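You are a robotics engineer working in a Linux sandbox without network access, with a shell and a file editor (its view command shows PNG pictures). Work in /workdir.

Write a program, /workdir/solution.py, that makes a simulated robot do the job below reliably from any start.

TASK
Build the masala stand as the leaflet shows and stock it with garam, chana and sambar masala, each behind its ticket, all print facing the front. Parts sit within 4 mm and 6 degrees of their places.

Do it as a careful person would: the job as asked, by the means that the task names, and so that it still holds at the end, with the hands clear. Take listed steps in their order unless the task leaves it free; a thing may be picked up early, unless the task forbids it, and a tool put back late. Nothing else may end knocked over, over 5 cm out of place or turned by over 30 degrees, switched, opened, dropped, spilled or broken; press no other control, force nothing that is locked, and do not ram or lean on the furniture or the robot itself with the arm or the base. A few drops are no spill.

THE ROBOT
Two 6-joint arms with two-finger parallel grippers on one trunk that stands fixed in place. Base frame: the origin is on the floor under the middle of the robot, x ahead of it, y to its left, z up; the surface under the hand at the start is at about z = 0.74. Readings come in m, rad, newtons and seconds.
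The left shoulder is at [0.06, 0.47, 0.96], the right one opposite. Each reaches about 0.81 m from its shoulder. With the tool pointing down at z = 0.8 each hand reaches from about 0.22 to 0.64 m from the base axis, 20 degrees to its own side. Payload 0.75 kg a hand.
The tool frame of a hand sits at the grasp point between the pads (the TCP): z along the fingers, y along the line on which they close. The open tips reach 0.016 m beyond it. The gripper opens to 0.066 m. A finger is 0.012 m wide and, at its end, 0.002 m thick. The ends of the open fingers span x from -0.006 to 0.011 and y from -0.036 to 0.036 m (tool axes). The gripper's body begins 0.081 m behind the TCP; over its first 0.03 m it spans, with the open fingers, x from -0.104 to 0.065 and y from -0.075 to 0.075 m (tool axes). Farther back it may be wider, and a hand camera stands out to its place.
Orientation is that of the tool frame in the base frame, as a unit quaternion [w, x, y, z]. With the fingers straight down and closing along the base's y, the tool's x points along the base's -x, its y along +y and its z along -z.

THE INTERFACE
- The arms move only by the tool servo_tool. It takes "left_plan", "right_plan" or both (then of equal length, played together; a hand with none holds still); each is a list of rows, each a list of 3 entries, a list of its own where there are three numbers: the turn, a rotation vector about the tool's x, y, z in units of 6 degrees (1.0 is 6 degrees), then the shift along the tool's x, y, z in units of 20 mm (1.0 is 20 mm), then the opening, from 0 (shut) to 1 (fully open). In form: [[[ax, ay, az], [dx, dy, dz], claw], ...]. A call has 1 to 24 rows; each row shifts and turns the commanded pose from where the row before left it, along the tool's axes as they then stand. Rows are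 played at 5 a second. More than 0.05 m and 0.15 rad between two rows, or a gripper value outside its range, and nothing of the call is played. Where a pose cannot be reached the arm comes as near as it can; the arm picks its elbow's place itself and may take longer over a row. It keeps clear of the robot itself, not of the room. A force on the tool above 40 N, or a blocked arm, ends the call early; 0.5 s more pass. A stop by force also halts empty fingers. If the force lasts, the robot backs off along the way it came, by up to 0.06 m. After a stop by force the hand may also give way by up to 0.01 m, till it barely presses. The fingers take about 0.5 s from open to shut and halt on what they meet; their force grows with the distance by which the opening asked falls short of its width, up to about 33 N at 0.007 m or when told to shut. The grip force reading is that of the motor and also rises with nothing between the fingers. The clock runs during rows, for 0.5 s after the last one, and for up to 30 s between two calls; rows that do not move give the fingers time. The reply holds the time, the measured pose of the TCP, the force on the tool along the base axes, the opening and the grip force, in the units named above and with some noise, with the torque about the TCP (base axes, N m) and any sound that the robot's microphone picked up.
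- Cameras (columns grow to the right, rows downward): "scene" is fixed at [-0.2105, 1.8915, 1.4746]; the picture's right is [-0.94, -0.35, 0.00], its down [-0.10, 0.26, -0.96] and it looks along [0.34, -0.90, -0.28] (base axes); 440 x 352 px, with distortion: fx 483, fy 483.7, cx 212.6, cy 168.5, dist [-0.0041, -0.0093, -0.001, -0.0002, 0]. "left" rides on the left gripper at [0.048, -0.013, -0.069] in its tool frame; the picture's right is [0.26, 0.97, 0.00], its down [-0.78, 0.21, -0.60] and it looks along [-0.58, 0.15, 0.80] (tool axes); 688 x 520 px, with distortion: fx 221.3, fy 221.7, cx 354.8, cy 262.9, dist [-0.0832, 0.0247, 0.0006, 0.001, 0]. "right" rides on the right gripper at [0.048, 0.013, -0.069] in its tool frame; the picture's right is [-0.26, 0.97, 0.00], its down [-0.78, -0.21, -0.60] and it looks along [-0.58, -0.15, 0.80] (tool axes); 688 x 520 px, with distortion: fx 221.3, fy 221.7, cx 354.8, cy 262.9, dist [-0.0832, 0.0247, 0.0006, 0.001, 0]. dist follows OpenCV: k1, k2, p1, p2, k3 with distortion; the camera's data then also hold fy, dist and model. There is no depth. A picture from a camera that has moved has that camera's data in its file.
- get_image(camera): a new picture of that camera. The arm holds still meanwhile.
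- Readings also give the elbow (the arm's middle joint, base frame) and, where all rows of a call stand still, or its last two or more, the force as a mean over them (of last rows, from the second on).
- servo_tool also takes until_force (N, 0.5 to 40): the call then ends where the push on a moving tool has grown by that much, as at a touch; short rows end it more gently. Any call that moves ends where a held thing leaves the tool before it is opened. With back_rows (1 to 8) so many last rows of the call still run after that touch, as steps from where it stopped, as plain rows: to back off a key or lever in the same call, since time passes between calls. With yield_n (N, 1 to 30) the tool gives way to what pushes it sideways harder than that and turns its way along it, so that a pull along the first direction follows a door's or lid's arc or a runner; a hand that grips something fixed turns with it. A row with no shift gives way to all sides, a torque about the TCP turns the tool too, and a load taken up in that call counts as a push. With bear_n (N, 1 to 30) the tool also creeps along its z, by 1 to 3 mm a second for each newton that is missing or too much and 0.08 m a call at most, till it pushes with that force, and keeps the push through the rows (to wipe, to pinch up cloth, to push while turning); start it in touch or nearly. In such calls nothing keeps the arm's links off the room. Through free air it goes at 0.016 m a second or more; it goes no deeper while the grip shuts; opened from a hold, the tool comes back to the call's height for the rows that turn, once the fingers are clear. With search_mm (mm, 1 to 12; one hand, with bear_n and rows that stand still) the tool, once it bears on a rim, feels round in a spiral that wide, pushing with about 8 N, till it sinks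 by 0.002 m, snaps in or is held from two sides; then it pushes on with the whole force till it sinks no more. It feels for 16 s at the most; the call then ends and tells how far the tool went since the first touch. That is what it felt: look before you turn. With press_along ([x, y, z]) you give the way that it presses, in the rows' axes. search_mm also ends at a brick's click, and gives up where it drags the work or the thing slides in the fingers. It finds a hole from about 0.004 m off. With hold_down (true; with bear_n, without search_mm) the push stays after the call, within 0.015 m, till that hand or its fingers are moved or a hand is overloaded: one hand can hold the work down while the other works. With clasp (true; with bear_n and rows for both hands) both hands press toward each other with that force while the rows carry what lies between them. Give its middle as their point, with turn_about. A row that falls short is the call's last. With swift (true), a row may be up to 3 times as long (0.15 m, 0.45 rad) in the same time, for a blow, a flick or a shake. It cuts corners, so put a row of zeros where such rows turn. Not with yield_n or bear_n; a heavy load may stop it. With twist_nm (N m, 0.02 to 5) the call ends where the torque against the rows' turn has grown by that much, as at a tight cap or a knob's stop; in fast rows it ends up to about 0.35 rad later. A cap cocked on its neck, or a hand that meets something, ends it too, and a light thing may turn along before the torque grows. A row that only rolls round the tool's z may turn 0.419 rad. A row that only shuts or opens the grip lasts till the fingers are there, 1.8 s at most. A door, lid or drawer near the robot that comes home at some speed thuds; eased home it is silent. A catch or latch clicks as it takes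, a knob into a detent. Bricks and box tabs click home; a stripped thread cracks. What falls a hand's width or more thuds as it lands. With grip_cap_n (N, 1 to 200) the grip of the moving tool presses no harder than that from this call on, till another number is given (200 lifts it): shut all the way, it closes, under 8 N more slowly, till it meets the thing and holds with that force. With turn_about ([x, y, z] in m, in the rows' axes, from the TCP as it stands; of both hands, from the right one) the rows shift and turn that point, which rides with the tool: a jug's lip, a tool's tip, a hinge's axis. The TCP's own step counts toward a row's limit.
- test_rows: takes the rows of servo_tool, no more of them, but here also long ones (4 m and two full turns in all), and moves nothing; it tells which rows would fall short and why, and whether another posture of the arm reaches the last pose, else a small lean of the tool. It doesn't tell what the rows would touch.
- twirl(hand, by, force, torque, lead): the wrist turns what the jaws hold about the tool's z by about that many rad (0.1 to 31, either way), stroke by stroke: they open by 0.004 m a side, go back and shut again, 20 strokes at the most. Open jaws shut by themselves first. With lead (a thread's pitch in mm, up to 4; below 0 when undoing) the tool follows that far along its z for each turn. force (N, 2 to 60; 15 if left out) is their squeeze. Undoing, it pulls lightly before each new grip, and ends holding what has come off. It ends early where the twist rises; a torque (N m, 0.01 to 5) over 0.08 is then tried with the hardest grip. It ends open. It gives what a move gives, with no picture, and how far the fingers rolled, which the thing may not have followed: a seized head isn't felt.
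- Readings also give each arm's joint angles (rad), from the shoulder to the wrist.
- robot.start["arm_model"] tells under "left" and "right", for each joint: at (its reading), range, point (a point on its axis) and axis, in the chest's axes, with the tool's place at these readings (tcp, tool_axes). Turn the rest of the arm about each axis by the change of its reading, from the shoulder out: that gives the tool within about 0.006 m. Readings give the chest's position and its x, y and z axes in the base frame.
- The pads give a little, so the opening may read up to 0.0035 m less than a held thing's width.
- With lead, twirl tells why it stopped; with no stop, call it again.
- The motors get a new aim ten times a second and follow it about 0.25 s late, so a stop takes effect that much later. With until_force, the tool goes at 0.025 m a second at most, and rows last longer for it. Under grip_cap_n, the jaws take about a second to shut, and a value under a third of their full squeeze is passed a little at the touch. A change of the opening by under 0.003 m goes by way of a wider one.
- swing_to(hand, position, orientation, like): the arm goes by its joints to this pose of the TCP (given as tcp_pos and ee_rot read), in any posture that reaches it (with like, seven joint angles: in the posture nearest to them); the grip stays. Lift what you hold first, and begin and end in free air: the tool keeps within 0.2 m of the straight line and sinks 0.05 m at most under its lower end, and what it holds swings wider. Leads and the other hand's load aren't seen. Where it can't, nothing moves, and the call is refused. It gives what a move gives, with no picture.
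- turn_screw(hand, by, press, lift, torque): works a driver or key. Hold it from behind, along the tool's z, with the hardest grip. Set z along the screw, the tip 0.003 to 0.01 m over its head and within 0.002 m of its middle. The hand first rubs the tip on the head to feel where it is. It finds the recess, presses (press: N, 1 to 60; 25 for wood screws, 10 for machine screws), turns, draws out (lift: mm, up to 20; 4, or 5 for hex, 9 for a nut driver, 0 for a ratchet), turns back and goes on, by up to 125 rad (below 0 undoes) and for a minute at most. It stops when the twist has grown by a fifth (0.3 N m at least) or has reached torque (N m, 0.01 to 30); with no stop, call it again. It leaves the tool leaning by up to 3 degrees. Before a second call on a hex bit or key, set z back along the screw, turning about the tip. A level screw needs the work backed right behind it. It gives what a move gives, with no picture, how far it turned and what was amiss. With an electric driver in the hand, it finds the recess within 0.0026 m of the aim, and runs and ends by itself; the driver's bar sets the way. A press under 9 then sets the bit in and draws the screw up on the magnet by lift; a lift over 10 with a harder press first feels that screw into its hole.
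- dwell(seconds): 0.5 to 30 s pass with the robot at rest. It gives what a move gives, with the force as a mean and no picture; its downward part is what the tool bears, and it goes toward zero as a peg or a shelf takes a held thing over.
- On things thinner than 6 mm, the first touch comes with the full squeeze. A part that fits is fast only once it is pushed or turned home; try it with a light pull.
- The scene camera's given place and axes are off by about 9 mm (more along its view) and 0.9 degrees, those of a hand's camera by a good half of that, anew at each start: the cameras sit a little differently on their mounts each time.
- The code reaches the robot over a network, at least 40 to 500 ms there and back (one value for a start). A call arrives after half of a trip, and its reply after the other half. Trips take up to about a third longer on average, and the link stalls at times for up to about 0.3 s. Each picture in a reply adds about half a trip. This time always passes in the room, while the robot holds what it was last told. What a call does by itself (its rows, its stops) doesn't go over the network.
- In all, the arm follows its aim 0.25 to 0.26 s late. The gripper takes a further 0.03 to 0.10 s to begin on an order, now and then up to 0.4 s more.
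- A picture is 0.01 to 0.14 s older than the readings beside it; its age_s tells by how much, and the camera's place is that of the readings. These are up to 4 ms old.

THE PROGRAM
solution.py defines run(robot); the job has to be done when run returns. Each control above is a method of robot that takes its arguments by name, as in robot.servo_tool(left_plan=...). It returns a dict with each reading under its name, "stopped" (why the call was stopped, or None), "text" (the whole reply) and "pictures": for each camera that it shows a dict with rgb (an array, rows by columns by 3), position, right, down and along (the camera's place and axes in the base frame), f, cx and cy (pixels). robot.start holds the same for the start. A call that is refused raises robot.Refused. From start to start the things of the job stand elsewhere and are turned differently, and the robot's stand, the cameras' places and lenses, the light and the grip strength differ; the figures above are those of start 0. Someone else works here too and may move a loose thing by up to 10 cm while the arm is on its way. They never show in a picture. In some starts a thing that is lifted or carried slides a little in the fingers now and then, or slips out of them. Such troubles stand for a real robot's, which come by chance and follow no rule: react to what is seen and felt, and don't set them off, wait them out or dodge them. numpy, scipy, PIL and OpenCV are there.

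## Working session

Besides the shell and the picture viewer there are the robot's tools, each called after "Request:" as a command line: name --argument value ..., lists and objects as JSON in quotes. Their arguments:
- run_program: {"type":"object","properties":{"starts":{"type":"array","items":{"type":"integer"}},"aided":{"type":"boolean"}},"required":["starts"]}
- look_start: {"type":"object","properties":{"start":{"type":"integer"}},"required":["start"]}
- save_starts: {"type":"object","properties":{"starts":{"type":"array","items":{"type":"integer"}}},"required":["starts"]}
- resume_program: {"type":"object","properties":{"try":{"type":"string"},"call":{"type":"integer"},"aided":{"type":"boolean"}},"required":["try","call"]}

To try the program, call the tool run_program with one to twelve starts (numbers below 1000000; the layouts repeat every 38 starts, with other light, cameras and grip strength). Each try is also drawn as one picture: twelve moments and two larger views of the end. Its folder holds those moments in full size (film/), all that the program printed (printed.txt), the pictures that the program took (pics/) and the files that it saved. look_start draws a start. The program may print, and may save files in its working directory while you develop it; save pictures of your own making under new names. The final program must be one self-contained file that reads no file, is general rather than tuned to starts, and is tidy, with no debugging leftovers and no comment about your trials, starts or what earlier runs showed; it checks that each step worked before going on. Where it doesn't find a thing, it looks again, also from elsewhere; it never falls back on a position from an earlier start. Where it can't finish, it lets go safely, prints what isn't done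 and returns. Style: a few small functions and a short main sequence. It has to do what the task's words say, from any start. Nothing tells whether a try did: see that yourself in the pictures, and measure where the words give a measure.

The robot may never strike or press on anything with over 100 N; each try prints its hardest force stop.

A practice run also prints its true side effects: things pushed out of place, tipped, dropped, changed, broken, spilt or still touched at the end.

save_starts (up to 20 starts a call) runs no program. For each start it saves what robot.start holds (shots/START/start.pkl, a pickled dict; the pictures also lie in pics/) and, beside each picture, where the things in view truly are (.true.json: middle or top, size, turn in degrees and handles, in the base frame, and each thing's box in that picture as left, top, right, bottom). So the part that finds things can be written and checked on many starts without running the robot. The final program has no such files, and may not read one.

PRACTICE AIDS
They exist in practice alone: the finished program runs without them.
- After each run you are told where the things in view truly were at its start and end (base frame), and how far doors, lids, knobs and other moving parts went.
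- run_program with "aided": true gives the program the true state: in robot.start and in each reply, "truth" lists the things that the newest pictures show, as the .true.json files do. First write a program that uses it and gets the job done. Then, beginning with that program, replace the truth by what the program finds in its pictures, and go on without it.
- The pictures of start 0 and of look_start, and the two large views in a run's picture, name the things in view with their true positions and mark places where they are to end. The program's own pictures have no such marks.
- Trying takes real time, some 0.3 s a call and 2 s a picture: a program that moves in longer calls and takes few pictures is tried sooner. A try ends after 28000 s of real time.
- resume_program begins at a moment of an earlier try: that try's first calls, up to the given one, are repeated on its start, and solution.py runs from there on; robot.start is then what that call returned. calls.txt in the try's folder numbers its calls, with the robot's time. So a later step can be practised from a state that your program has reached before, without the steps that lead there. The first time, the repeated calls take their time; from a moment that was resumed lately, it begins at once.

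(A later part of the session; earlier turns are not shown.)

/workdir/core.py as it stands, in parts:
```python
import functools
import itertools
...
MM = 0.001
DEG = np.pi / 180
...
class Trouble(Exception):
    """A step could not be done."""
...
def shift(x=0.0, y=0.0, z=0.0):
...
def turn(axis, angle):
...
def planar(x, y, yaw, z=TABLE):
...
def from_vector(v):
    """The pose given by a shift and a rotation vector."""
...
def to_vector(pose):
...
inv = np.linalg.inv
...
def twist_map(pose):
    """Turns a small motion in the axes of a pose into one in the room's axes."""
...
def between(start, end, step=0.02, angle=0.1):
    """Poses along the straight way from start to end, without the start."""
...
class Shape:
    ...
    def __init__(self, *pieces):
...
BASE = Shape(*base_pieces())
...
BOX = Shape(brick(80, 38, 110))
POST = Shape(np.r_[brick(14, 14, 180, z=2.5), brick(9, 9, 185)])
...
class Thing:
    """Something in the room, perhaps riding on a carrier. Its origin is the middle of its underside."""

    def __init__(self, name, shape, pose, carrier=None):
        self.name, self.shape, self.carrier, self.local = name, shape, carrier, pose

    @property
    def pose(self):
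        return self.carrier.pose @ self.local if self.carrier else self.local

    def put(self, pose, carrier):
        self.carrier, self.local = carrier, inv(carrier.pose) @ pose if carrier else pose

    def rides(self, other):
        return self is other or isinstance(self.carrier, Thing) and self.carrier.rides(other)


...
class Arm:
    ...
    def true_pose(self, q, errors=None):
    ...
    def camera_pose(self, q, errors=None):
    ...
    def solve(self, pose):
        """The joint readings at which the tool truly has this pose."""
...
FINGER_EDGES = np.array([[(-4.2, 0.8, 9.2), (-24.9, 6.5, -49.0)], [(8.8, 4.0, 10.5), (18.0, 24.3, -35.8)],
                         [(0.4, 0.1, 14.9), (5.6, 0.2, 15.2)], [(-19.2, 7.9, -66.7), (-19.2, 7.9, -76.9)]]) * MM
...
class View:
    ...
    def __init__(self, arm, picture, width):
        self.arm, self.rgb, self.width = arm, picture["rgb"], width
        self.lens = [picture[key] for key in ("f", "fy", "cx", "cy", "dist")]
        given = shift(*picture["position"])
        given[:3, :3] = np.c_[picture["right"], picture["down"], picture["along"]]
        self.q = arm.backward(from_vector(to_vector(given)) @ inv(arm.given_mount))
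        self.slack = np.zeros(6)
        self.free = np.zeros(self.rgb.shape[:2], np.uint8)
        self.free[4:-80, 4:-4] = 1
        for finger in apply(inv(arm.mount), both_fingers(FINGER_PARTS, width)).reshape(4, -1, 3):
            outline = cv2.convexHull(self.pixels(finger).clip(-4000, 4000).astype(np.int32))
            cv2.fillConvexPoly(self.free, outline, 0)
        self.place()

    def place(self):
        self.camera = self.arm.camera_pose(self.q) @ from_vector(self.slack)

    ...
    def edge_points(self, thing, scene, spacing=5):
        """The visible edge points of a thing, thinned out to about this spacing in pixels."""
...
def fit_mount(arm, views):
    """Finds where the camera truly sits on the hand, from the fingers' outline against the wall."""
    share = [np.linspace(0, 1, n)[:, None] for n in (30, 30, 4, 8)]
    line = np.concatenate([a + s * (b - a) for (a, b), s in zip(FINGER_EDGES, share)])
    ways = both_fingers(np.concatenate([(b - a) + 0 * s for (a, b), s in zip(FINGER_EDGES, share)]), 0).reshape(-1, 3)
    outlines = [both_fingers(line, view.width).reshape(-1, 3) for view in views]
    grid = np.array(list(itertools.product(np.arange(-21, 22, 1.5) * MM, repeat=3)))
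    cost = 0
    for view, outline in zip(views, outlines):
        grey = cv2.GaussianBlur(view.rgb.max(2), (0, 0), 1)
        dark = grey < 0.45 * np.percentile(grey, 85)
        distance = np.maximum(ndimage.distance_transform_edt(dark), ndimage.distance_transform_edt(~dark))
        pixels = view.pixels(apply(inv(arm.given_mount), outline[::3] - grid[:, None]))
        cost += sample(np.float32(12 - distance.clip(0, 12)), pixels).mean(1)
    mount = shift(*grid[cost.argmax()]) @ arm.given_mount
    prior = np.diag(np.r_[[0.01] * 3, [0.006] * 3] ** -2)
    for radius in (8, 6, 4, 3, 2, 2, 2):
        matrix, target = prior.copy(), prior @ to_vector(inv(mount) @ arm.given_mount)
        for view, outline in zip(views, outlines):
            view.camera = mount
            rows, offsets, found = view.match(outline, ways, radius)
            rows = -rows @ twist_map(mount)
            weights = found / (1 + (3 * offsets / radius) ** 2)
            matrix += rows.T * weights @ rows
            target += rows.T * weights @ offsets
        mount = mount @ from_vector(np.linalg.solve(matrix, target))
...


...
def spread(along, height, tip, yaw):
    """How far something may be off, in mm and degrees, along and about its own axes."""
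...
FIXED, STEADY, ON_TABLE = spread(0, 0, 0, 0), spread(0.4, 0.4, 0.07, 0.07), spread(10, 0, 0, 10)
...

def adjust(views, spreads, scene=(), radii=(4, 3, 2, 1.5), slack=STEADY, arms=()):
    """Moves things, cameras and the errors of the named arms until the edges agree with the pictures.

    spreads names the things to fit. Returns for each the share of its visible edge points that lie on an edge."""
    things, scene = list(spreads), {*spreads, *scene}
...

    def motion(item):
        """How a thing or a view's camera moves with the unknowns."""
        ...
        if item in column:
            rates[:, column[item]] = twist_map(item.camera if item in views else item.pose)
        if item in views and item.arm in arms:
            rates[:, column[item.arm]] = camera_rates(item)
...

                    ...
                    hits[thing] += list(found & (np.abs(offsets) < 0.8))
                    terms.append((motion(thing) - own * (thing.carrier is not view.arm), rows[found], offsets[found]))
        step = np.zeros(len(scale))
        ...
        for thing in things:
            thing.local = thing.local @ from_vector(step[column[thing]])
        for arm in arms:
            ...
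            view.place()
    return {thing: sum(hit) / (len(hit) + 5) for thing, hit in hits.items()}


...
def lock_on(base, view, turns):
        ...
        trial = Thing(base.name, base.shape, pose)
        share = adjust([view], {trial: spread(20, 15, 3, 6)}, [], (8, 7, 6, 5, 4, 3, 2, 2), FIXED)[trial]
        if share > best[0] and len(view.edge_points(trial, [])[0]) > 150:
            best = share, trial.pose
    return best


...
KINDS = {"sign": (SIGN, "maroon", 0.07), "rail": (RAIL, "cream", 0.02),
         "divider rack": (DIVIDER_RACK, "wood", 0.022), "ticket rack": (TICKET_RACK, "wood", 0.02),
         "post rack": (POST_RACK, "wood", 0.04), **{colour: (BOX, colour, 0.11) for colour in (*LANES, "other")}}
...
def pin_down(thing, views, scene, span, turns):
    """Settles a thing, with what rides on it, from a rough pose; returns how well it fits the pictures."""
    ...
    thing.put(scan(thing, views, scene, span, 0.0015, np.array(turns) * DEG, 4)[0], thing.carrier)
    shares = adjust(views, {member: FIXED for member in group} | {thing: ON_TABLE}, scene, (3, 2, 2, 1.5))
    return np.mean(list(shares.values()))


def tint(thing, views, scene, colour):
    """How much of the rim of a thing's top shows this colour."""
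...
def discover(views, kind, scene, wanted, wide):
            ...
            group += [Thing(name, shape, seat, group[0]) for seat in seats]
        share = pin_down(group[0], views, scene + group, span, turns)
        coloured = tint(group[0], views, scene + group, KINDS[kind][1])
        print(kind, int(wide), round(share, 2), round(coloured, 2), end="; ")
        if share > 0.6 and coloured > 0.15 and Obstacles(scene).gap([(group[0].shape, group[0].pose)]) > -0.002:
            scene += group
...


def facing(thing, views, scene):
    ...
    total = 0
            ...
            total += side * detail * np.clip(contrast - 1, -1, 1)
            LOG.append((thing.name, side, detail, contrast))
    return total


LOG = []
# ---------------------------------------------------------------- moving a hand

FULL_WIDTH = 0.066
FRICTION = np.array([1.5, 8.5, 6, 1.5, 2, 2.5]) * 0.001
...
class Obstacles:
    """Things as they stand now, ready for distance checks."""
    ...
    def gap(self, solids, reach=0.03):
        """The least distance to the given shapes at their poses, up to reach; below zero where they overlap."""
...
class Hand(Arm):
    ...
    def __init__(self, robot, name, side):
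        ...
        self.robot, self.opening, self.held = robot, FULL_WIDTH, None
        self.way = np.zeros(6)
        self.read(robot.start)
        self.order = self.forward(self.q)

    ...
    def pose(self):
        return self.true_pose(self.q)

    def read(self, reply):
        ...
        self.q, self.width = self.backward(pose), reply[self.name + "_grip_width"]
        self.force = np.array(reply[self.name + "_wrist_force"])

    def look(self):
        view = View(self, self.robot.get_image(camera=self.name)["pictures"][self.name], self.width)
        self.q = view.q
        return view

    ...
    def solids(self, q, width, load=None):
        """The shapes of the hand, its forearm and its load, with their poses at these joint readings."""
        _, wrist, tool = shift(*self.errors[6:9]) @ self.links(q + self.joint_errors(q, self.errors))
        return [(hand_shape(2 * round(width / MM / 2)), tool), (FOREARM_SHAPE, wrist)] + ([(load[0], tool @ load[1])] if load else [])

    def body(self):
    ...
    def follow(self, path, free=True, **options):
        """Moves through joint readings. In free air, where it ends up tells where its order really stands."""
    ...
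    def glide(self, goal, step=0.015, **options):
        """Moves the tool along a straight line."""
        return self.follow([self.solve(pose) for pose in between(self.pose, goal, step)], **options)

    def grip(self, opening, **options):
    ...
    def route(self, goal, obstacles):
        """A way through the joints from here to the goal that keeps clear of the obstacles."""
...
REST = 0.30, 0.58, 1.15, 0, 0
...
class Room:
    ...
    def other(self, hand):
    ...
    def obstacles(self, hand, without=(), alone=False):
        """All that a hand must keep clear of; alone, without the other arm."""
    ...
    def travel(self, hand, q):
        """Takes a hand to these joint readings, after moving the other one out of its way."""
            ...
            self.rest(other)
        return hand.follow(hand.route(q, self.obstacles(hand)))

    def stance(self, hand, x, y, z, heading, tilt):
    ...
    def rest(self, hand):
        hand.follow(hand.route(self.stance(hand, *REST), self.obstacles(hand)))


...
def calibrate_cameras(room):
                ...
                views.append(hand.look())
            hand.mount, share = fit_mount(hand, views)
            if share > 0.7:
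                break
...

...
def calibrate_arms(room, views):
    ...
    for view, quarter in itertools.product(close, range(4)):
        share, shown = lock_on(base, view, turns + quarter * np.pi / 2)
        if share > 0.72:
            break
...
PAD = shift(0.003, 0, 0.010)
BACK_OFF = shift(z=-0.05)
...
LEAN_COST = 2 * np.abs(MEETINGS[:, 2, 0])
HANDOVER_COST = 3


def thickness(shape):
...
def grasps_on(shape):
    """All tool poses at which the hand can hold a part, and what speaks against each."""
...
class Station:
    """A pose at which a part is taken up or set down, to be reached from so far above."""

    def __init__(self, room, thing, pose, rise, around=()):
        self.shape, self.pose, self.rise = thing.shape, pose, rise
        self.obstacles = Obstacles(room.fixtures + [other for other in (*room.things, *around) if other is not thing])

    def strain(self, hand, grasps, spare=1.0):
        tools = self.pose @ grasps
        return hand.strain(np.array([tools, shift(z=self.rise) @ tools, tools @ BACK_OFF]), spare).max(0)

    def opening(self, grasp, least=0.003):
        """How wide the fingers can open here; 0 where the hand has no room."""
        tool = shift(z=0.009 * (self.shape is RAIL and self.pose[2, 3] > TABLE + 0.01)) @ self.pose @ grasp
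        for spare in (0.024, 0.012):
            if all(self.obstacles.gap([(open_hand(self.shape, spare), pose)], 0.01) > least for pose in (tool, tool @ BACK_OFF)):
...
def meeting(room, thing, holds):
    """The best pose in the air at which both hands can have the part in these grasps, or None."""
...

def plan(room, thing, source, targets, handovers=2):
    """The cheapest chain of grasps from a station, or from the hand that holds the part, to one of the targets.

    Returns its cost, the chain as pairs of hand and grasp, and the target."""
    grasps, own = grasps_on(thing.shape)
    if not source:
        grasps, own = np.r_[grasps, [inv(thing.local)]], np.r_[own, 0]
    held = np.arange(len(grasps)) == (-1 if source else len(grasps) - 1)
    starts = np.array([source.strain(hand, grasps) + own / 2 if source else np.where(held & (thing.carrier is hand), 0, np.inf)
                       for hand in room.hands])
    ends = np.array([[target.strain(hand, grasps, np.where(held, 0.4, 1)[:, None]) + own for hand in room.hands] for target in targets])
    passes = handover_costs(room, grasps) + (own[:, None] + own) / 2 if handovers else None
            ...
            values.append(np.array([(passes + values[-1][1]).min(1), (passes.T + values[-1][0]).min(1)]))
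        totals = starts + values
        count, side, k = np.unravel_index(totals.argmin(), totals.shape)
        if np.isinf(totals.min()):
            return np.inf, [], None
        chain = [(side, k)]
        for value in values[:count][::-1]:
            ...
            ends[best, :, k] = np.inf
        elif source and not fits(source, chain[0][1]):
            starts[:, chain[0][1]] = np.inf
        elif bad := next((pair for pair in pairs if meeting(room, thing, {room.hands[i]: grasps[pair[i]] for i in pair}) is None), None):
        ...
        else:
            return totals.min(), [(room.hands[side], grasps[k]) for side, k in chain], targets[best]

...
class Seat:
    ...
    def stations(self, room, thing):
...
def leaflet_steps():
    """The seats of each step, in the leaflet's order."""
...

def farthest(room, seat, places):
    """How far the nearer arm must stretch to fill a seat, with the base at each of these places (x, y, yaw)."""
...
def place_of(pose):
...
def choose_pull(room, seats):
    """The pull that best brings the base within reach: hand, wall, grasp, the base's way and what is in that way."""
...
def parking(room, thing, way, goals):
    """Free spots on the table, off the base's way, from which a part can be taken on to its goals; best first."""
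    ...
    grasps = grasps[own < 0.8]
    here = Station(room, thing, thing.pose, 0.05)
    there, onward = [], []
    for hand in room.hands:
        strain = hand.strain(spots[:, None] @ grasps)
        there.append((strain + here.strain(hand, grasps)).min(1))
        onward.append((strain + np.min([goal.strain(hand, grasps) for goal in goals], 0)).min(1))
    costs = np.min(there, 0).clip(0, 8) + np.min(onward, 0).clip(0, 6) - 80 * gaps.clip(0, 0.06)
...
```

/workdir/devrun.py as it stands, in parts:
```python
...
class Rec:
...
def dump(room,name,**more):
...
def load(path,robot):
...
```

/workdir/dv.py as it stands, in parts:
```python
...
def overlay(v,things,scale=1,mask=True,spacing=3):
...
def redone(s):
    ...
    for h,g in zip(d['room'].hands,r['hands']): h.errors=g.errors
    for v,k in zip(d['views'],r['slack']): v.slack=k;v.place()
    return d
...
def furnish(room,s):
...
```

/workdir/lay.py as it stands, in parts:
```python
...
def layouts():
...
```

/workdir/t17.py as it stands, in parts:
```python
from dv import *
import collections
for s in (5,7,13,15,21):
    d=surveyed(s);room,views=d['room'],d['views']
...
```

```bash
cd /workdir
python - <<'E'
p='src/e_fit.py';s=open(p).read()
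s=s.replace('''def adjust(views, spreads, scene=(), radii=(4, 3, 2, 1.5), slack=STEADY, arms=()):''','''def adjust(views, spreads, scene=(), radii=(4, 3, 2, 1.5), slack=STEADY, arms=()):''')
s=s.replace('''            rates[:, column[item]] = twist_map(item.camera if item in views else item.pose)
''','''            rates[:, column[item]] = twist_map(item.camera if item in views else item.pose @ item.pivot)
''')
s=s.replace('''            thing.local = thing.local @ from_vector(step[column[thing]])''','''            thing.local = thing.local @ thing.pivot @ from_vector(step[column[thing]]) @ inv(thing.pivot)''')
s=s.replace('''motion(thing) - own * (thing.carrier is not view.arm)''','''motion(thing) - own''')
s=s.replace('''    spreads names the things to fit. Returns for each the share of its visible edge points that lie on an edge."""''','''    spreads names the things to fit. Returns for each, at each of its visible edge points, whether an edge is there."""''')
s=s.replace('''    return {thing: sum(hit) / (len(hit) + 5) for thing, hit in hits.items()}
''','''    return hits


def share(hits):
    return sum(hits) / (len(hits) + 5)
''')
s=s.replace('''        share = adjust([view], {trial: spread(20, 15, 3, 6)}, [], (8, 7, 6, 5, 4, 3, 2, 2), FIXED)[trial]
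        if share > best[0] and len(view.edge_points(trial, [])[0]) > 150:
            best = share, trial.pose''','''        hits = adjust([view], {trial: spread(20, 15, 3, 6)}, [], (8, 7, 6, 5, 4, 3, 2, 2), FIXED)[trial]
        if share(hits) > best[0] and len(hits) > 150:
            best = share(hits), trial.pose''')
open(p,'w').write(s)
p='src/f_find.py';s=open(p).read()
s=s.replace('''    shares = adjust(views''','''    hits = adjust(views''').replace("np.mean(list(shares.values()))","np.mean([share(hit) for hit in hits.values()])")
s=s.replace('''        share = pin_down(group[0], views, scene + group, span, turns)
        coloured = tint(group[0], views, scene + group, KINDS[kind][1])
        print(kind, int(wide), round(share, 2), round(coloured, 2), end="; ")
        if share > 0.6 and coloured > 0.15 and Obstacles(scene).gap([(group[0].shape, group[0].pose)]) > -0.002:''','''        if pin_down(group[0], views, scene + group, span, turns) > 0.6 and tint(group[0], views, scene + group, KINDS[kind][1]) > 0.15 \\
                and Obstacles(scene).gap([(group[0].shape, group[0].pose)]) > -0.002:''')
s=s.replace("            LOG.append((thing.name, side, detail, contrast))\n","").replace("\n\nLOG = []\n","\n\n")
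open(p,'w').write(s)
p='src/h_room.py';s=open(p).read()
s=s.replace("share, shown = lock_on","fit, shown = lock_on").replace("if share > 0.72","if fit > 0.72").replace("hand.mount, share =","hand.mount, fit =").replace("if share > 0.7:","if fit > 0.7:")
s=s.replace('''        return hand.follow(hand.route(q, self.obstacles(hand)))''','''        stopped = hand.follow(hand.route(q, self.obstacles(hand)))
        hand.drift = np.eye(4)
        return stopped''')
s=s.replace('''        hand.follow(hand.route(self.stance(hand, *REST), self.obstacles(hand)))''','''        hand.follow(hand.route(self.stance(hand, *REST), self.obstacles(hand)))
        hand.drift = np.eye(4)''')
open(p,'w').write(s)
p='src/d_view.py';s=open(p).read()
s=s.replace("share = [np.linspace","parts = [np.linspace").replace("zip(FINGER_EDGES, share)","zip(FINGER_EDGES, parts)")
s=s.replace("        self.slack = np.zeros(6)\n","        self.drift, self.slack = np.eye(4), np.zeros(6)\n")
s=s.replace("self.camera = self.arm.camera_pose(self.q) @ from_vector(self.slack)","self.camera = self.drift @ self.arm.camera_pose(self.q) @ from_vector(self.slack)")
open(p,'w').write(s)
p='src/b_shapes.py';s=open(p).read()
s=s.replace('''    def put(self, pose, carrier):''','''    @property
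    def pivot(self):
        """The point about which it would turn: between the pads if a hand holds it."""
        return shift(*(inv(self.local) @ PAD)[:3, 3]) if isinstance(self.carrier, Arm) else np.eye(4)

    def put(self, pose, carrier):''')
open(p,'w').write(s)
p='src/g_hand.py';s=open(p).read()
s=s.replace("        self.way = np.zeros(6)\n","        self.way, self.drift = np.zeros(6), np.eye(4)\n")
s=s.replace("        return self.true_pose(self.q)\n","        return self.drift @ self.true_pose(self.q)\n")
s=s.replace('''        self.q = view.q
        return view''','''        self.q, view.drift = view.q, self.drift
        view.place()
        return view

    def learn(self, view):
        """Takes over what a fit found out about where this hand's camera is."""
        self.drift = view.drift = view.camera @ inv(self.camera_pose(view.q))
        view.slack = np.zeros(6)''')
s=s.replace("_, wrist, tool = shift(*self.errors[6:9]) @","_, wrist, tool = self.drift @ shift(*self.errors[6:9]) @")
s=s.replace("self.follow([self.solve(pose) for pose in between(self.pose, goal, step)], **options)","self.follow(self.solve(inv(self.drift) @ np.array(between(self.pose, goal, step))), **options)")
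s=s.replace('''        self.force = np.array(reply[self.name + "_wrist_force"])''','''        self.force, self.reply = np.array(reply[self.name + "_wrist_force"]), reply''')
open(p,'w').write(s)
p='src/i_plan.py';s=open(p).read()
s=s.replace('''    def __init__(self, room, thing, pose, rise, around=()):
        self.shape, self.pose, self.rise = thing.shape, pose, rise
        self.obstacles = Obstacles(room.fixtures + [other for other in (*room.things, *around) if other is not thing])

    def strain(self, hand, grasps, spare=1.0):
        tools = self.pose @ grasps
        return hand.strain(np.array([tools, shift(z=self.rise) @ tools, tools @ BACK_OFF]), spare).max(0)
''','''    def __init__(self, room, thing, pose, rise=0.04, askew=0):
        self.shape, self.pose, self.rise, self.askew = thing.shape, pose, rise, askew
        self.offset = PAD @ turn(0, askew * DEG) @ shift(z=abs(askew) * 0.1 * MM) @ inv(PAD)
        self.others = [other for other in room.things if other is not thing]
        self.obstacles = Obstacles(room.fixtures + self.others + [thing] * bool(askew))

    def strain(self, hand, grasps, spare=1.0):
        tools = self.pose @ grasps @ self.offset
        return hand.strain(np.array([tools, shift(z=self.rise) @ tools, tools @ BACK_OFF]), spare).max(0) + abs(self.askew) / 3
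''')
s=s.replace('''@ self.pose @ grasp
        for spare in (0.024, 0.012):''','''@ self.pose @ grasp @ self.offset
        if self.askew and Obstacles(self.others).gap([(self.shape, tool @ inv(grasp))]) < 0.004:
            return 0
        for spare in (0.028,) if self.askew else (0.024, 0.012):''')
s=s.replace('''def plan(room, thing, source, targets, handovers=2):
    """The cheapest chain of grasps from a station, or from the hand that holds the part, to one of the targets.

    Returns its cost, the chain as pairs of hand and grasp, and the target."""
    grasps, own = grasps_on(thing.shape)
    if not source:
        grasps, own = np.r_[grasps, [inv(thing.local)]], np.r_[own, 0]
    held = np.arange(len(grasps)) == (-1 if source else len(grasps) - 1)
    starts = np.array([source.strain(hand, grasps) + own / 2 if source else np.where(held & (thing.carrier is hand), 0, np.inf)
                       for hand in room.hands])
''','''Plan = collections.namedtuple("Plan", "cost thing source chain target")


def plan(room, thing, targets, handovers=2):
    """The cheapest chain of hands and grasps that takes a part from where it is to one of the target stations."""
    grasps, own = grasps_on(thing.shape)
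    if thing.carrier in room.hands:
        grasps, own, sources = np.r_[grasps, [inv(thing.local)]], np.r_[own, 0], [None]
        held = np.arange(len(grasps)) == len(grasps) - 1
        starts = np.array([[np.where(held & (thing.carrier is hand), 0, np.inf) for hand in room.hands]])
    else:
        sources = [Station(room, thing, thing.pose, askew=askew) for askew in (ASKEW if thing.shape is BOX else [0])]
        held = np.zeros(len(grasps), bool)
        starts = np.array([[source.strain(hand, grasps) + own / 2 for hand in room.hands] for source in sources])
''')
s=s.replace("totals = starts + values","totals = starts.min(0) + values")
s=s.replace('''            return np.inf, [], None
        chain = [(side, k)]''','''            return Plan(np.inf, thing, None, [], None)
        chain, first = [(side, k)], starts[:, side, k].argmin()''')
s=s.replace('''        elif source and not fits(source, chain[0][1]):
            starts[:, chain[0][1]] = np.inf''','''        elif sources[first] and not fits(sources[first], chain[0][1]):
            starts[first, :, chain[0][1]] = np.inf''')
s=s.replace('''            return totals.min(), [(room.hands[side], grasps[k]) for side, k in chain], targets[best]''','''            return Plan(totals.min(), thing, sources[first], [(room.hands[side], grasps[k]) for side, k in chain], targets[best])''')
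s=s.replace("HANDOVER_COST = 3\n","HANDOVER_COST = 3\nASKEW = (0, 10, -10, 20, -20, 28, -28, 35, -35)\n")
open(p,'w').write(s)
p='src/a_geometry.py';s=open(p).read()
s=s.replace("import functools","import collections\nimport functools");open(p,'w').write(s)
p='src/j_stand.py';s=open(p).read()
s=s.replace("here = Station(room, thing, thing.pose, 0.05)","here = Station(room, thing, thing.pose)")
s=s.replace('''    there, onward = [], []
''','''    blocked = [[0 if goal.opening(grasp) else np.inf for grasp in grasps] for goal in goals]
    there, onward = [], []
''').replace("np.min([goal.strain(hand, grasps) for goal in goals], 0))","np.add([goal.strain(hand, grasps) for goal in goals], blocked).min(0))")
s=s.replace('''def farthest(''','''def foresee(room, steps, thing, place):
    """The stations at which a part will be put on the stand, once the base is at this place."""
    later = copy.copy(room)
    later.base = Thing("base", BASE, planar(*place))
    later.things = [later.base]
    for step in steps:
        for seat in step:
            if seat.name == thing.name:
                return seat.stations(later, thing)
        later.things += [Thing(seat.name, seat.shape, seat.local, later.base) for seat in step]


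def farthest(''')
open(p,'w').write(s)
p='src/a_geometry.py';s=open(p).read()
s=s.replace("import functools","import copy\nimport functools");open(p,'w').write(s)
E
cat > src/k_act.py <<'E'
# ---------------------------------------------------------------- handling parts

ADRIFT = spread(2.5, 2.5, 0.5, 0.5)
IN_GRIP = np.r_[0.003, 0.0005, 0.003, np.array([0.7, 3, 0.7]) * DEG]
IN_RACK = spread(0.5, 0.1, 0.7, 0.5)
COARSE = (8, 6, 4, 3, 2, 1.5)


def observe(room, hand, spreads=None):
    """Takes a picture; the things that stand still tell where the hand is, then the named ones and its load are fitted."""
    view = hand.look()
    scene = room.things + room.other(hand).body()
    still = [thing for thing in room.things if thing.carrier not in room.hands and thing.name != "leaflet"]
    near = {thing: FIXED for thing in still if np.linalg.norm(thing.pose[:3, 3] - view.camera[:3, 3]) < 0.6}
    hits = adjust([view], near | (spreads or {}), scene, COARSE, ADRIFT)
    hand.learn(view)
    if hand.held:
        hits |= adjust([view], {hand.held: IN_GRIP}, scene, COARSE, FIXED)
    note("observe", view=view, room=room, hits=hits)
    return hits


def leeway(thing):
    """What may have shifted about a part that rests somewhere."""
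    if not thing.carrier:
        return {thing: ON_TABLE}
    return {thing: IN_RACK} | leeway(thing.carrier)


def take(hand, thing):
    """Shuts the fingers on a part, which they bring into their middle."""
    hand.grip(0)
    if abs(hand.width + 0.001 - thickness(thing.shape)) > 0.003:
        raise Trouble(f"the fingers did not close on the {thing.name} (opening {hand.width / MM:.0f} mm)")
    local = inv(hand.pose) @ thing.pose
    if thing.shape is POST and abs(local[1, 0]) > abs(local[1, 1]):
        local = local @ turn(2, np.pi / 2)
    normal = local[:3, 1] * np.sign(local[1, 1])
    straight = PAD @ from_vector(np.r_[0, 0, 0, Rotation.align_vectors([(0, 1, 0)], [normal])[0].as_rotvec()]) @ inv(PAD) @ local
    thing.carrier, thing.local, hand.held = hand, shift(y=-straight[1, 3]) @ straight, thing


def climb(room, hand, tool, load, least):
    """How far above this tool pose the hand gets its load clear of what is around, as far as it can reach up."""
    around = room.obstacles(hand, [load[0]], alone=True)
    rise = least
    while rise < 0.16 and around.gap([(load[0].shape, shift(z=rise) @ tool @ load[1])]) < 0.025 \
            and np.isfinite(hand.strain(shift(z=rise + 0.01) @ tool, 0.5)):
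        rise += 0.01
    return rise


def pick(room, hand, thing, station, grasp):
    hand.grip(station.opening(grasp))
    tool = lambda: thing.pose @ grasp @ station.offset
    room.travel(hand, hand.solve(tool() @ BACK_OFF))
    hits = observe(room, hand, leeway(thing))
    if share(hits[thing]) < 0.4:
        raise Trouble(f"the {thing.name} is not where it was")
    hand.glide(tool())
    hand.glide(tool())
    observe(room, hand, leeway(thing))
    note("at grasp", error=to_vector(inv(tool()) @ hand.pose))
    take(hand, thing)
    hand.glide(shift(z=climb(room, hand, hand.pose, (thing, thing.local), station.rise)) @ hand.pose)
    before = thing.local
    observe(room, hand)
    note("lifted", error=to_vector(inv(thing.pivot) @ inv(before) @ thing.local @ thing.pivot))


def hover(room, hand, goal, height, tolerance):
    """Brings the held part over its goal, by sight."""
    thing = hand.held
    for _ in range(4):
        hand.glide(shift(z=height) @ goal() @ inv(thing.local))
        observe(room, hand)
        error = to_vector(inv(shift(z=height) @ goal()) @ thing.pose)
        note("hover", error=error)
        if np.abs(error[:2]).max() < tolerance:
            return


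def let_go(room, hand, opening, carrier):
    thing = hand.held
    thing.put(thing.pose, carrier)
    hand.grip(opening)
    hand.held = None
    hand.glide(hand.pose @ BACK_OFF)


def set_down(room, hand, station):
    """Stands the held part on the table."""
    thing = hand.held
    tool = station.pose @ inv(thing.local)
    opening = station.opening(inv(thing.local), 0)
    room.travel(hand, hand.solve(shift(z=climb(room, hand, tool, (thing, thing.local), station.rise)) @ tool))
    observe(room, hand)
    hover(room, hand, lambda: station.pose, 0.015, 0.003)
    hand.glide(shift(z=-0.004) @ station.pose @ inv(thing.local), 0.005, free=False)
    note("down", error=to_vector(inv(station.pose) @ thing.pose))
    let_go(room, hand, opening, None)
    thing.local = planar(*place_of(thing.pose))
    observe(room, hand, leeway(thing))
    note("set", error=to_vector(inv(station.pose) @ thing.pose))


def hand_over(room, giver, grasp):
    """Passes the held part to the other hand, which takes it in this grasp."""
    thing, taker = giver.held, room.other(giver)
    pose = meeting(room, thing, {giver: inv(thing.local), taker: grasp})
    room.travel(giver, giver.solve(pose @ inv(thing.local)))
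    observe(room, giver)
    taker.grip(thickness(thing.shape) + 0.024)
    room.travel(taker, taker.solve(thing.pose @ grasp @ BACK_OFF))
    for last in (BACK_OFF, np.eye(4), np.eye(4)):
        taker.glide(thing.pose @ grasp @ last)
        view = taker.look()
        hits = adjust([view], {thing: FIXED}, room.things + giver.body(), COARSE, ADRIFT)
        taker.learn(view)
        note("meet", view=view, room=room, hits=hits, error=to_vector(inv(thing.pose @ grasp @ last) @ taker.pose))
    take(taker, thing)
    giver.grip(thickness(thing.shape) + 0.024)
    giver.held = None
    giver.glide(giver.pose @ BACK_OFF)
    before = thing.local
    observe(room, taker)
    note("taken over", error=to_vector(inv(thing.pivot) @ inv(before) @ thing.local @ thing.pivot))


def bring(room, things, stations):
    """Gets one of these parts into a hand that can set it on one of its stations; returns hand and station."""
    for _ in range(5):
        things = [thing for thing in things if thing.carrier in room.hands] or things
        best = min((plan(room, thing, stations(thing)) for thing in things), key=lambda option: option.cost)
        if not best.chain:
            break
        note("plan " + best.thing.name + " " + "".join(hand.name[0] for hand, _ in best.chain), chain=best.chain)
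        hand, grasp = best.chain[0]
        if best.source:
            pick(room, hand, best.thing, best.source, grasp)
        elif len(best.chain) > 1:
            hand_over(room, hand, best.chain[1][1])
        else:
            return hand, best.target
    raise Trouble(f"no way is found to bring the {things[0].name}")


def pull(room, hand, wall, grasp, way):
    """Pinches a wall of the base and slides the base along the way."""
    base = room.base
    hand.grip(wall[3] * MM + 0.02)
    room.travel(hand, hand.solve(shift(z=0.05) @ base.pose @ grasp))
    for height in (0.05, 0.012):
        hand.glide(shift(z=height) @ base.pose @ grasp)
        observe(room, hand, leeway(base))
    hand.glide(shift(z=-0.004) @ base.pose @ grasp, 0.004, free=False)
    note("at wall", error=to_vector(inv(base.pose @ grasp) @ hand.pose))
    hand.grip(0)
    note("pinched")
    lag = np.zeros(3)
    for place in [*way[1::2], way[-1]]:
        goal = planar(*place) @ grasp
        start = hand.pose
        hand.glide(shift(*lag) @ shift(z=-0.003) @ goal, 0.006, free=False)
        base.local = planar(*place_of(hand.pose @ inv(start) @ base.pose))
        observe(room, hand, leeway(base))
        note("pulled", error=to_vector(inv(planar(*place)) @ base.pose))
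        note("grip", error=to_vector(inv(base.pose @ grasp) @ hand.pose))
    hand.glide(hand.pose, free=False)
    hand.grip(wall[3] * MM + 0.02)
    hand.glide(shift(z=0.05) @ hand.pose)
    observe(room, hand, leeway(base))


E
cat > src/y_dev.py <<'E'
def note(*words, **more):
    NOTE(*words, **more)


def NOTE(*words, **more):
    pass
E
cat >> devrun.py <<'E'
import core,cv2,os
from core import MM,DEG
def watch(room,quiet=()):
    """prints notes, saves overlays"""
    import dv;n=[0];t0=time.time()
    def NOTE(what,view=None,hits=None,error=None,chain=None,**k):
        s=f'{len(room.hands[0].robot.log)-1:3d} {what}'
        if view is not None:
            n[0]+=1;cv2.imwrite(f'o{n[0]:03d}.jpg',dv.overlay(view,room.things,1,False,6)[::-1,::-1,::-1])
            d=core.to_vector(core.inv(view.arm.true_pose(view.q))@view.arm.pose)*1e3
            s+=f' o{n[0]} {view.arm.name[0]} drift {d.round().astype(int)}'
            if hits: s+=' '+' '.join(f'{t.name[:4]}{"*"*(t.carrier in room.hands)}:{core.share(h):.2f}/{len(h)}' for t,h in hits.items() if t.carrier in room.hands or t.name=='base' or len(h)>40 and core.share(h)<.5)
        if error is not None: s+=f' {error[:3]*1e3} {error[3:]/DEG}'
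        if chain: s+=' '+' '.join(f'({(g@core.PAD)[0,3]*1e3:.0f},{(g@core.PAD)[2,3]*1e3:.0f},{np.degrees(np.arccos(-g[2,2])):.0f},cam{"up" if g[2,0]>0 else "dn"})' for h,g in chain)
        if view is None and not chain: s+=' '+' '.join(f'{h.name[0]}:w{h.width*1e3:.1f} F{h.force.round().astype(int)}' for h in room.hands if h.held or h.opening==0)
        print(s,flush=True)
    core.NOTE=NOTE
def resume_survey(s,robot):
    import dv;d=dv.redone.__wrapped__(s) if hasattr(dv.redone,'__wrapped__') else dv.redone(s);room=d['room'];dv.furnish(room,s)
    for h in room.hands: h.robot=robot;h.drift=np.eye(4)
    return room
def keep(room,name):
    rs=[h.robot for h in room.hands]
    for h in room.hands: h.robot=None;h.reply=None
    names={id(v):k for k,v in vars(core).items() if isinstance(v,core.Shape)}
    class P(pickle.Pickler):
        def persistent_id(s,o): return names.get(id(o)) if isinstance(o,core.Shape) else None
    P(open(name+'.pkl','wb')).dump(room);print('KEPT',name,'at',len(rs[0].log)-1,flush=True)
    for h,r in zip(room.hands,rs): h.robot=r
def fetch(path,robot):
    class U(pickle.Unpickler):
        def persistent_load(s,k): return getattr(core,k)
    room=U(open('/workdir/runs/'+path+'.pkl','rb')).load()
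    for h in room.hands: h.robot=robot
    return room
E
sed -i "s/for v,k in zip(d\['views'\],r\['slack'\]): v.slack=k;v.place()/for v,k in zip(d['views'],r['slack']): v.slack=k;v.drift=np.eye(4);v.place()/" dv.py
sh build.sh; cat > solution.py <<'E'
import sys,time; sys.path.insert(0,'/workdir')
from core import *
from devrun import *
def run(robot):
    robot=Rec(robot);room=resume_survey(6,robot);watch(room)
    try:
        steps=leaflet_steps();seats=sum(steps,[])
        hand,wall,grasp,way,loose=choose_pull(room,seats)
        for t in loose:
            spots=parking(room,t,way,foresee(room,steps,t,way[-1]))
            set_down(room,*bring(room,[t],lambda t:[Station(room,t,p) for p in spots[:20]]))
        keep(room,'parked')
        pull(room,hand,wall,grasp,way);keep(room,'pulled')
    except Exception: traceback.print_exc()
E
tail -2 runs/017_start6/calls.txt
```

```text
64 138.8 s servo_tool
65 138.9 s get_image
```

Request:
resume_program --try "017_start6" --call 65 --aided true

```text
start 6: the program ran to its end; ended at 256 s after 72 calls; force stops 0; side effects: none; picture: runs/021_start6/film.png
truly, at the start (base frame, m): stepped stand base middle [0.556, -0.064, 0.78], turned -94.0 degrees; lane divider middle [0.559, -0.287, 0.802], turned -94.0 degrees; lane divider middle [0.556, -0.323, 0.802], turned -94.0 degrees; lane divider middle [0.554, -0.359, 0.802], turned -94.0 degrees; lane divider middle [0.552, -0.395, 0.802], turned -94.0 degrees; header post middle [0.481, -0.467, 0.838], turned -97.0 degrees; header post middle [0.531, -0.473, 0.838], turned -97.0 degrees; header sign middle [0.351, -0.08, 0.775], turned -95.0 degrees; ticket rail middle [0.273, -0.039, 0.75], turned -88.0 degrees; price ticket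 middle [0.343, -0.312, 0.767], turned -63.0 degrees; price ticket middle [0.378, -0.294, 0.767], turned -63.0 degrees; price ticket middle [0.307, -0.331, 0.767], turned -63.0 degrees; organic chana masala box middle [0.294, 0.212, 0.795], turned -175.0 degrees; organic garam masala box middle [0.29, 0.399, 0.795], turned -109.0 degrees; organic sambar masala box middle [0.375, 0.421, 0.795], turned -101.0 degrees; organic garam masala box middle [0.46, 0.221, 0.795], turned -86.0 degrees
truly, at the end (base frame, m): stepped stand base middle [0.404, -0.053, 0.78], turned -103.0 degrees; lane divider middle [0.559, -0.287, 0.802], turned -94.0 degrees; lane divider middle [0.556, -0.323, 0.802], turned -94.0 degrees; lane divider middle [0.554, -0.359, 0.802], turned -94.0 degrees; lane divider middle [0.552, -0.395, 0.802], turned -94.0 degrees; header post middle [0.481, -0.467, 0.838], turned -97.0 degrees; header post middle [0.531, -0.473, 0.838], turned -97.0 degrees; header sign middle [0.453, -0.635, 0.775], turned -179.0 degrees; ticket rail middle [0.486, 0.533, 0.75], turned 0.0 degrees; organic chana masala box middle [0.294, 0.212, 0.795], turned -175.0 degrees; organic garam masala box middle [0.29, 0.399, 0.795], turned -109.0 degrees; organic sambar masala box middle [0.375, 0.421, 0.795], turned -101.0 degrees; organic garam masala box middle [0.46, 0.221, 0.795], turned -86.0 degrees; organic chana masala box middle [0.471, 0.412, 0.795], turned -23.0 degrees; organic sambar masala box middle [0.538, 0.167, 0.795], turned -95.0 degrees; organic chana masala box middle [0.634, 0.148, 0.795], turned 166.0 degrees
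24 set [-3.1 -0.2  0. ] [0.  0.  0.2] 
 24 plan rail l (0,16,0,camup)
 28 observe o10 l drift [ 0  1  1  0 -4  2] base:0.59/69
 31 observe o11 l drift [ 0  0  1  1 -4 -2] base:0.52/18
 31 at grasp [-0.3  0.2  2.6] [ 0.1 -0.2  0.3] 
 34 observe o12 l drift [-1  0  0  4  0 -3] base:0.80/61 rail*:0.93/232
 34 lifted [ 0.3  0.  -0. ] [-0.1  0.1  0.3] l:w23.3 F[ 0 -1 -4]
 34 plan rail l (-0,14,0,camdn)
 37 observe o13 l drift [  0   2  -1  -1 -10  -1] rail*:0.94/232
 39 observe o14 l drift [ -1   2  -1  -3 -12   4] rail*:0.94/231
 39 hover [ 1.5  4.6 -1.5] [ 0.8 -0.3 -1. ] l:w23.3 F[0 1 1]
 41 observe o15 l drift [ -1   2  -1  -5 -10   5] rail*:0.94/235
 41 hover [ 0.4  1.6 -1.2] [ 0.1  0.3 -0.3] l:w23.3 F[-4 -1  0]
 42 down [-2.4  0.1  0.3] [-0.   0.6 -0. ] l:w23.3 F[-6 -1  7]
 45 observe o16 l drift [-1  1  1  3 -9  5] 
 45 set [-1.9  0.6  0. ] [-0.  -0.  -0.2] 
KEPT parked at 45
 50 observe o17 r drift [-1  0  0  2 -1 -3] base:0.96/454
 52 observe o18 r drift [-1  0  0  1  0 -4] base:0.91/403 gara:0.49/56
 53 at wall [-2.3 -1.3  0.8] [ 0.3 -0.7 -0.4] 
 54 pinched r:w13.9 F[-5 -3  7]
 56 observe o19 r drift [-1 -1  1  2  0 -4] base:0.92/318
 56 pulled [ 5.2 15.9  0. ] [-0.   0.   1.4] r:w13.6 F[18  6 -4]
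 56 grip [-2.3  0.3  0.4] [ 2.3 -0.8  0.5] r:w13.6 F[18  6 -4]
 58 observe o20 r drift [-1 -1  1  2  0 -3] base:0.88/319
 58 pulled [ 8.9 19.8  0. ] [-0.   0.   0.6] r:w13.6 F[16  3 -4]
 58 grip [-2.2  0.3  0. ] [ 2.3 -0.8  0.3] r:w13.6 F[16  3 -4]
 60 observe o21 r drift [ 0 -1  0  2 -1 -3] base:0.90/312
 60 pulled [10.2 22.6 -0. ] [-0.  -0.  -0.5] r:w13.5 F[16  0 -1]
 60 grip [-2.1  0.4 -0.5] [ 2.1 -1.  -0.1] r:w13.5 F[16  0 -1]
 62 observe o22 r drift [ 1 -2  0  1 -1 -7] base:0.91/310
 62 pulled [10.6 22.5  0. ] [ 0.  -0.  -1.3] r:w13.5 F[15  1 -4]
 62 grip [-2.1  0.3 -1. ] [ 1.6 -0.9 -0.5] r:w13.5 F[15  1 -4]
 64 observe o23 r drift [  2  -2   0   1   0 -10] base:0.91/315
 64 pulled [10.9 25.1 -0. ] [-0.  -0.  -1.5] r:w13.5 F[16  0 -1]
 64 grip [-2.1  0.4 -1.4] [ 1.9 -1.  -0.5] r:w13.5 F[16  0 -1]
 66 observe o24 r drift [  2  -3   0   1   0 -11] base:0.91/313
 66 pulled [ 8.  25.1 -0. ] [-0.  -0.  -2.2] r:w13.5 F[15 -2  0]
 66 grip [-2.2  0.3 -1.9] [ 1.6 -1.2 -0.6] r:w13.5 F[15 -2  0]
 68 observe o25 r drift [  3  -3   0   0   0 -14] base:0.88/324
 68 pulled [ 8.1 21.5 -0. ] [-0.  -0.  -2.1] r:w13.7 F[14 -1 -2]
 68 grip [-2.2  0.2 -2. ] [ 1.3 -1.1 -0.9] r:w13.7 F[14 -1 -2]
 72 observe o26 r drift [  3  -2   0  -1  -1 -12] base:0.94/463
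KEPT pulled at 72
```

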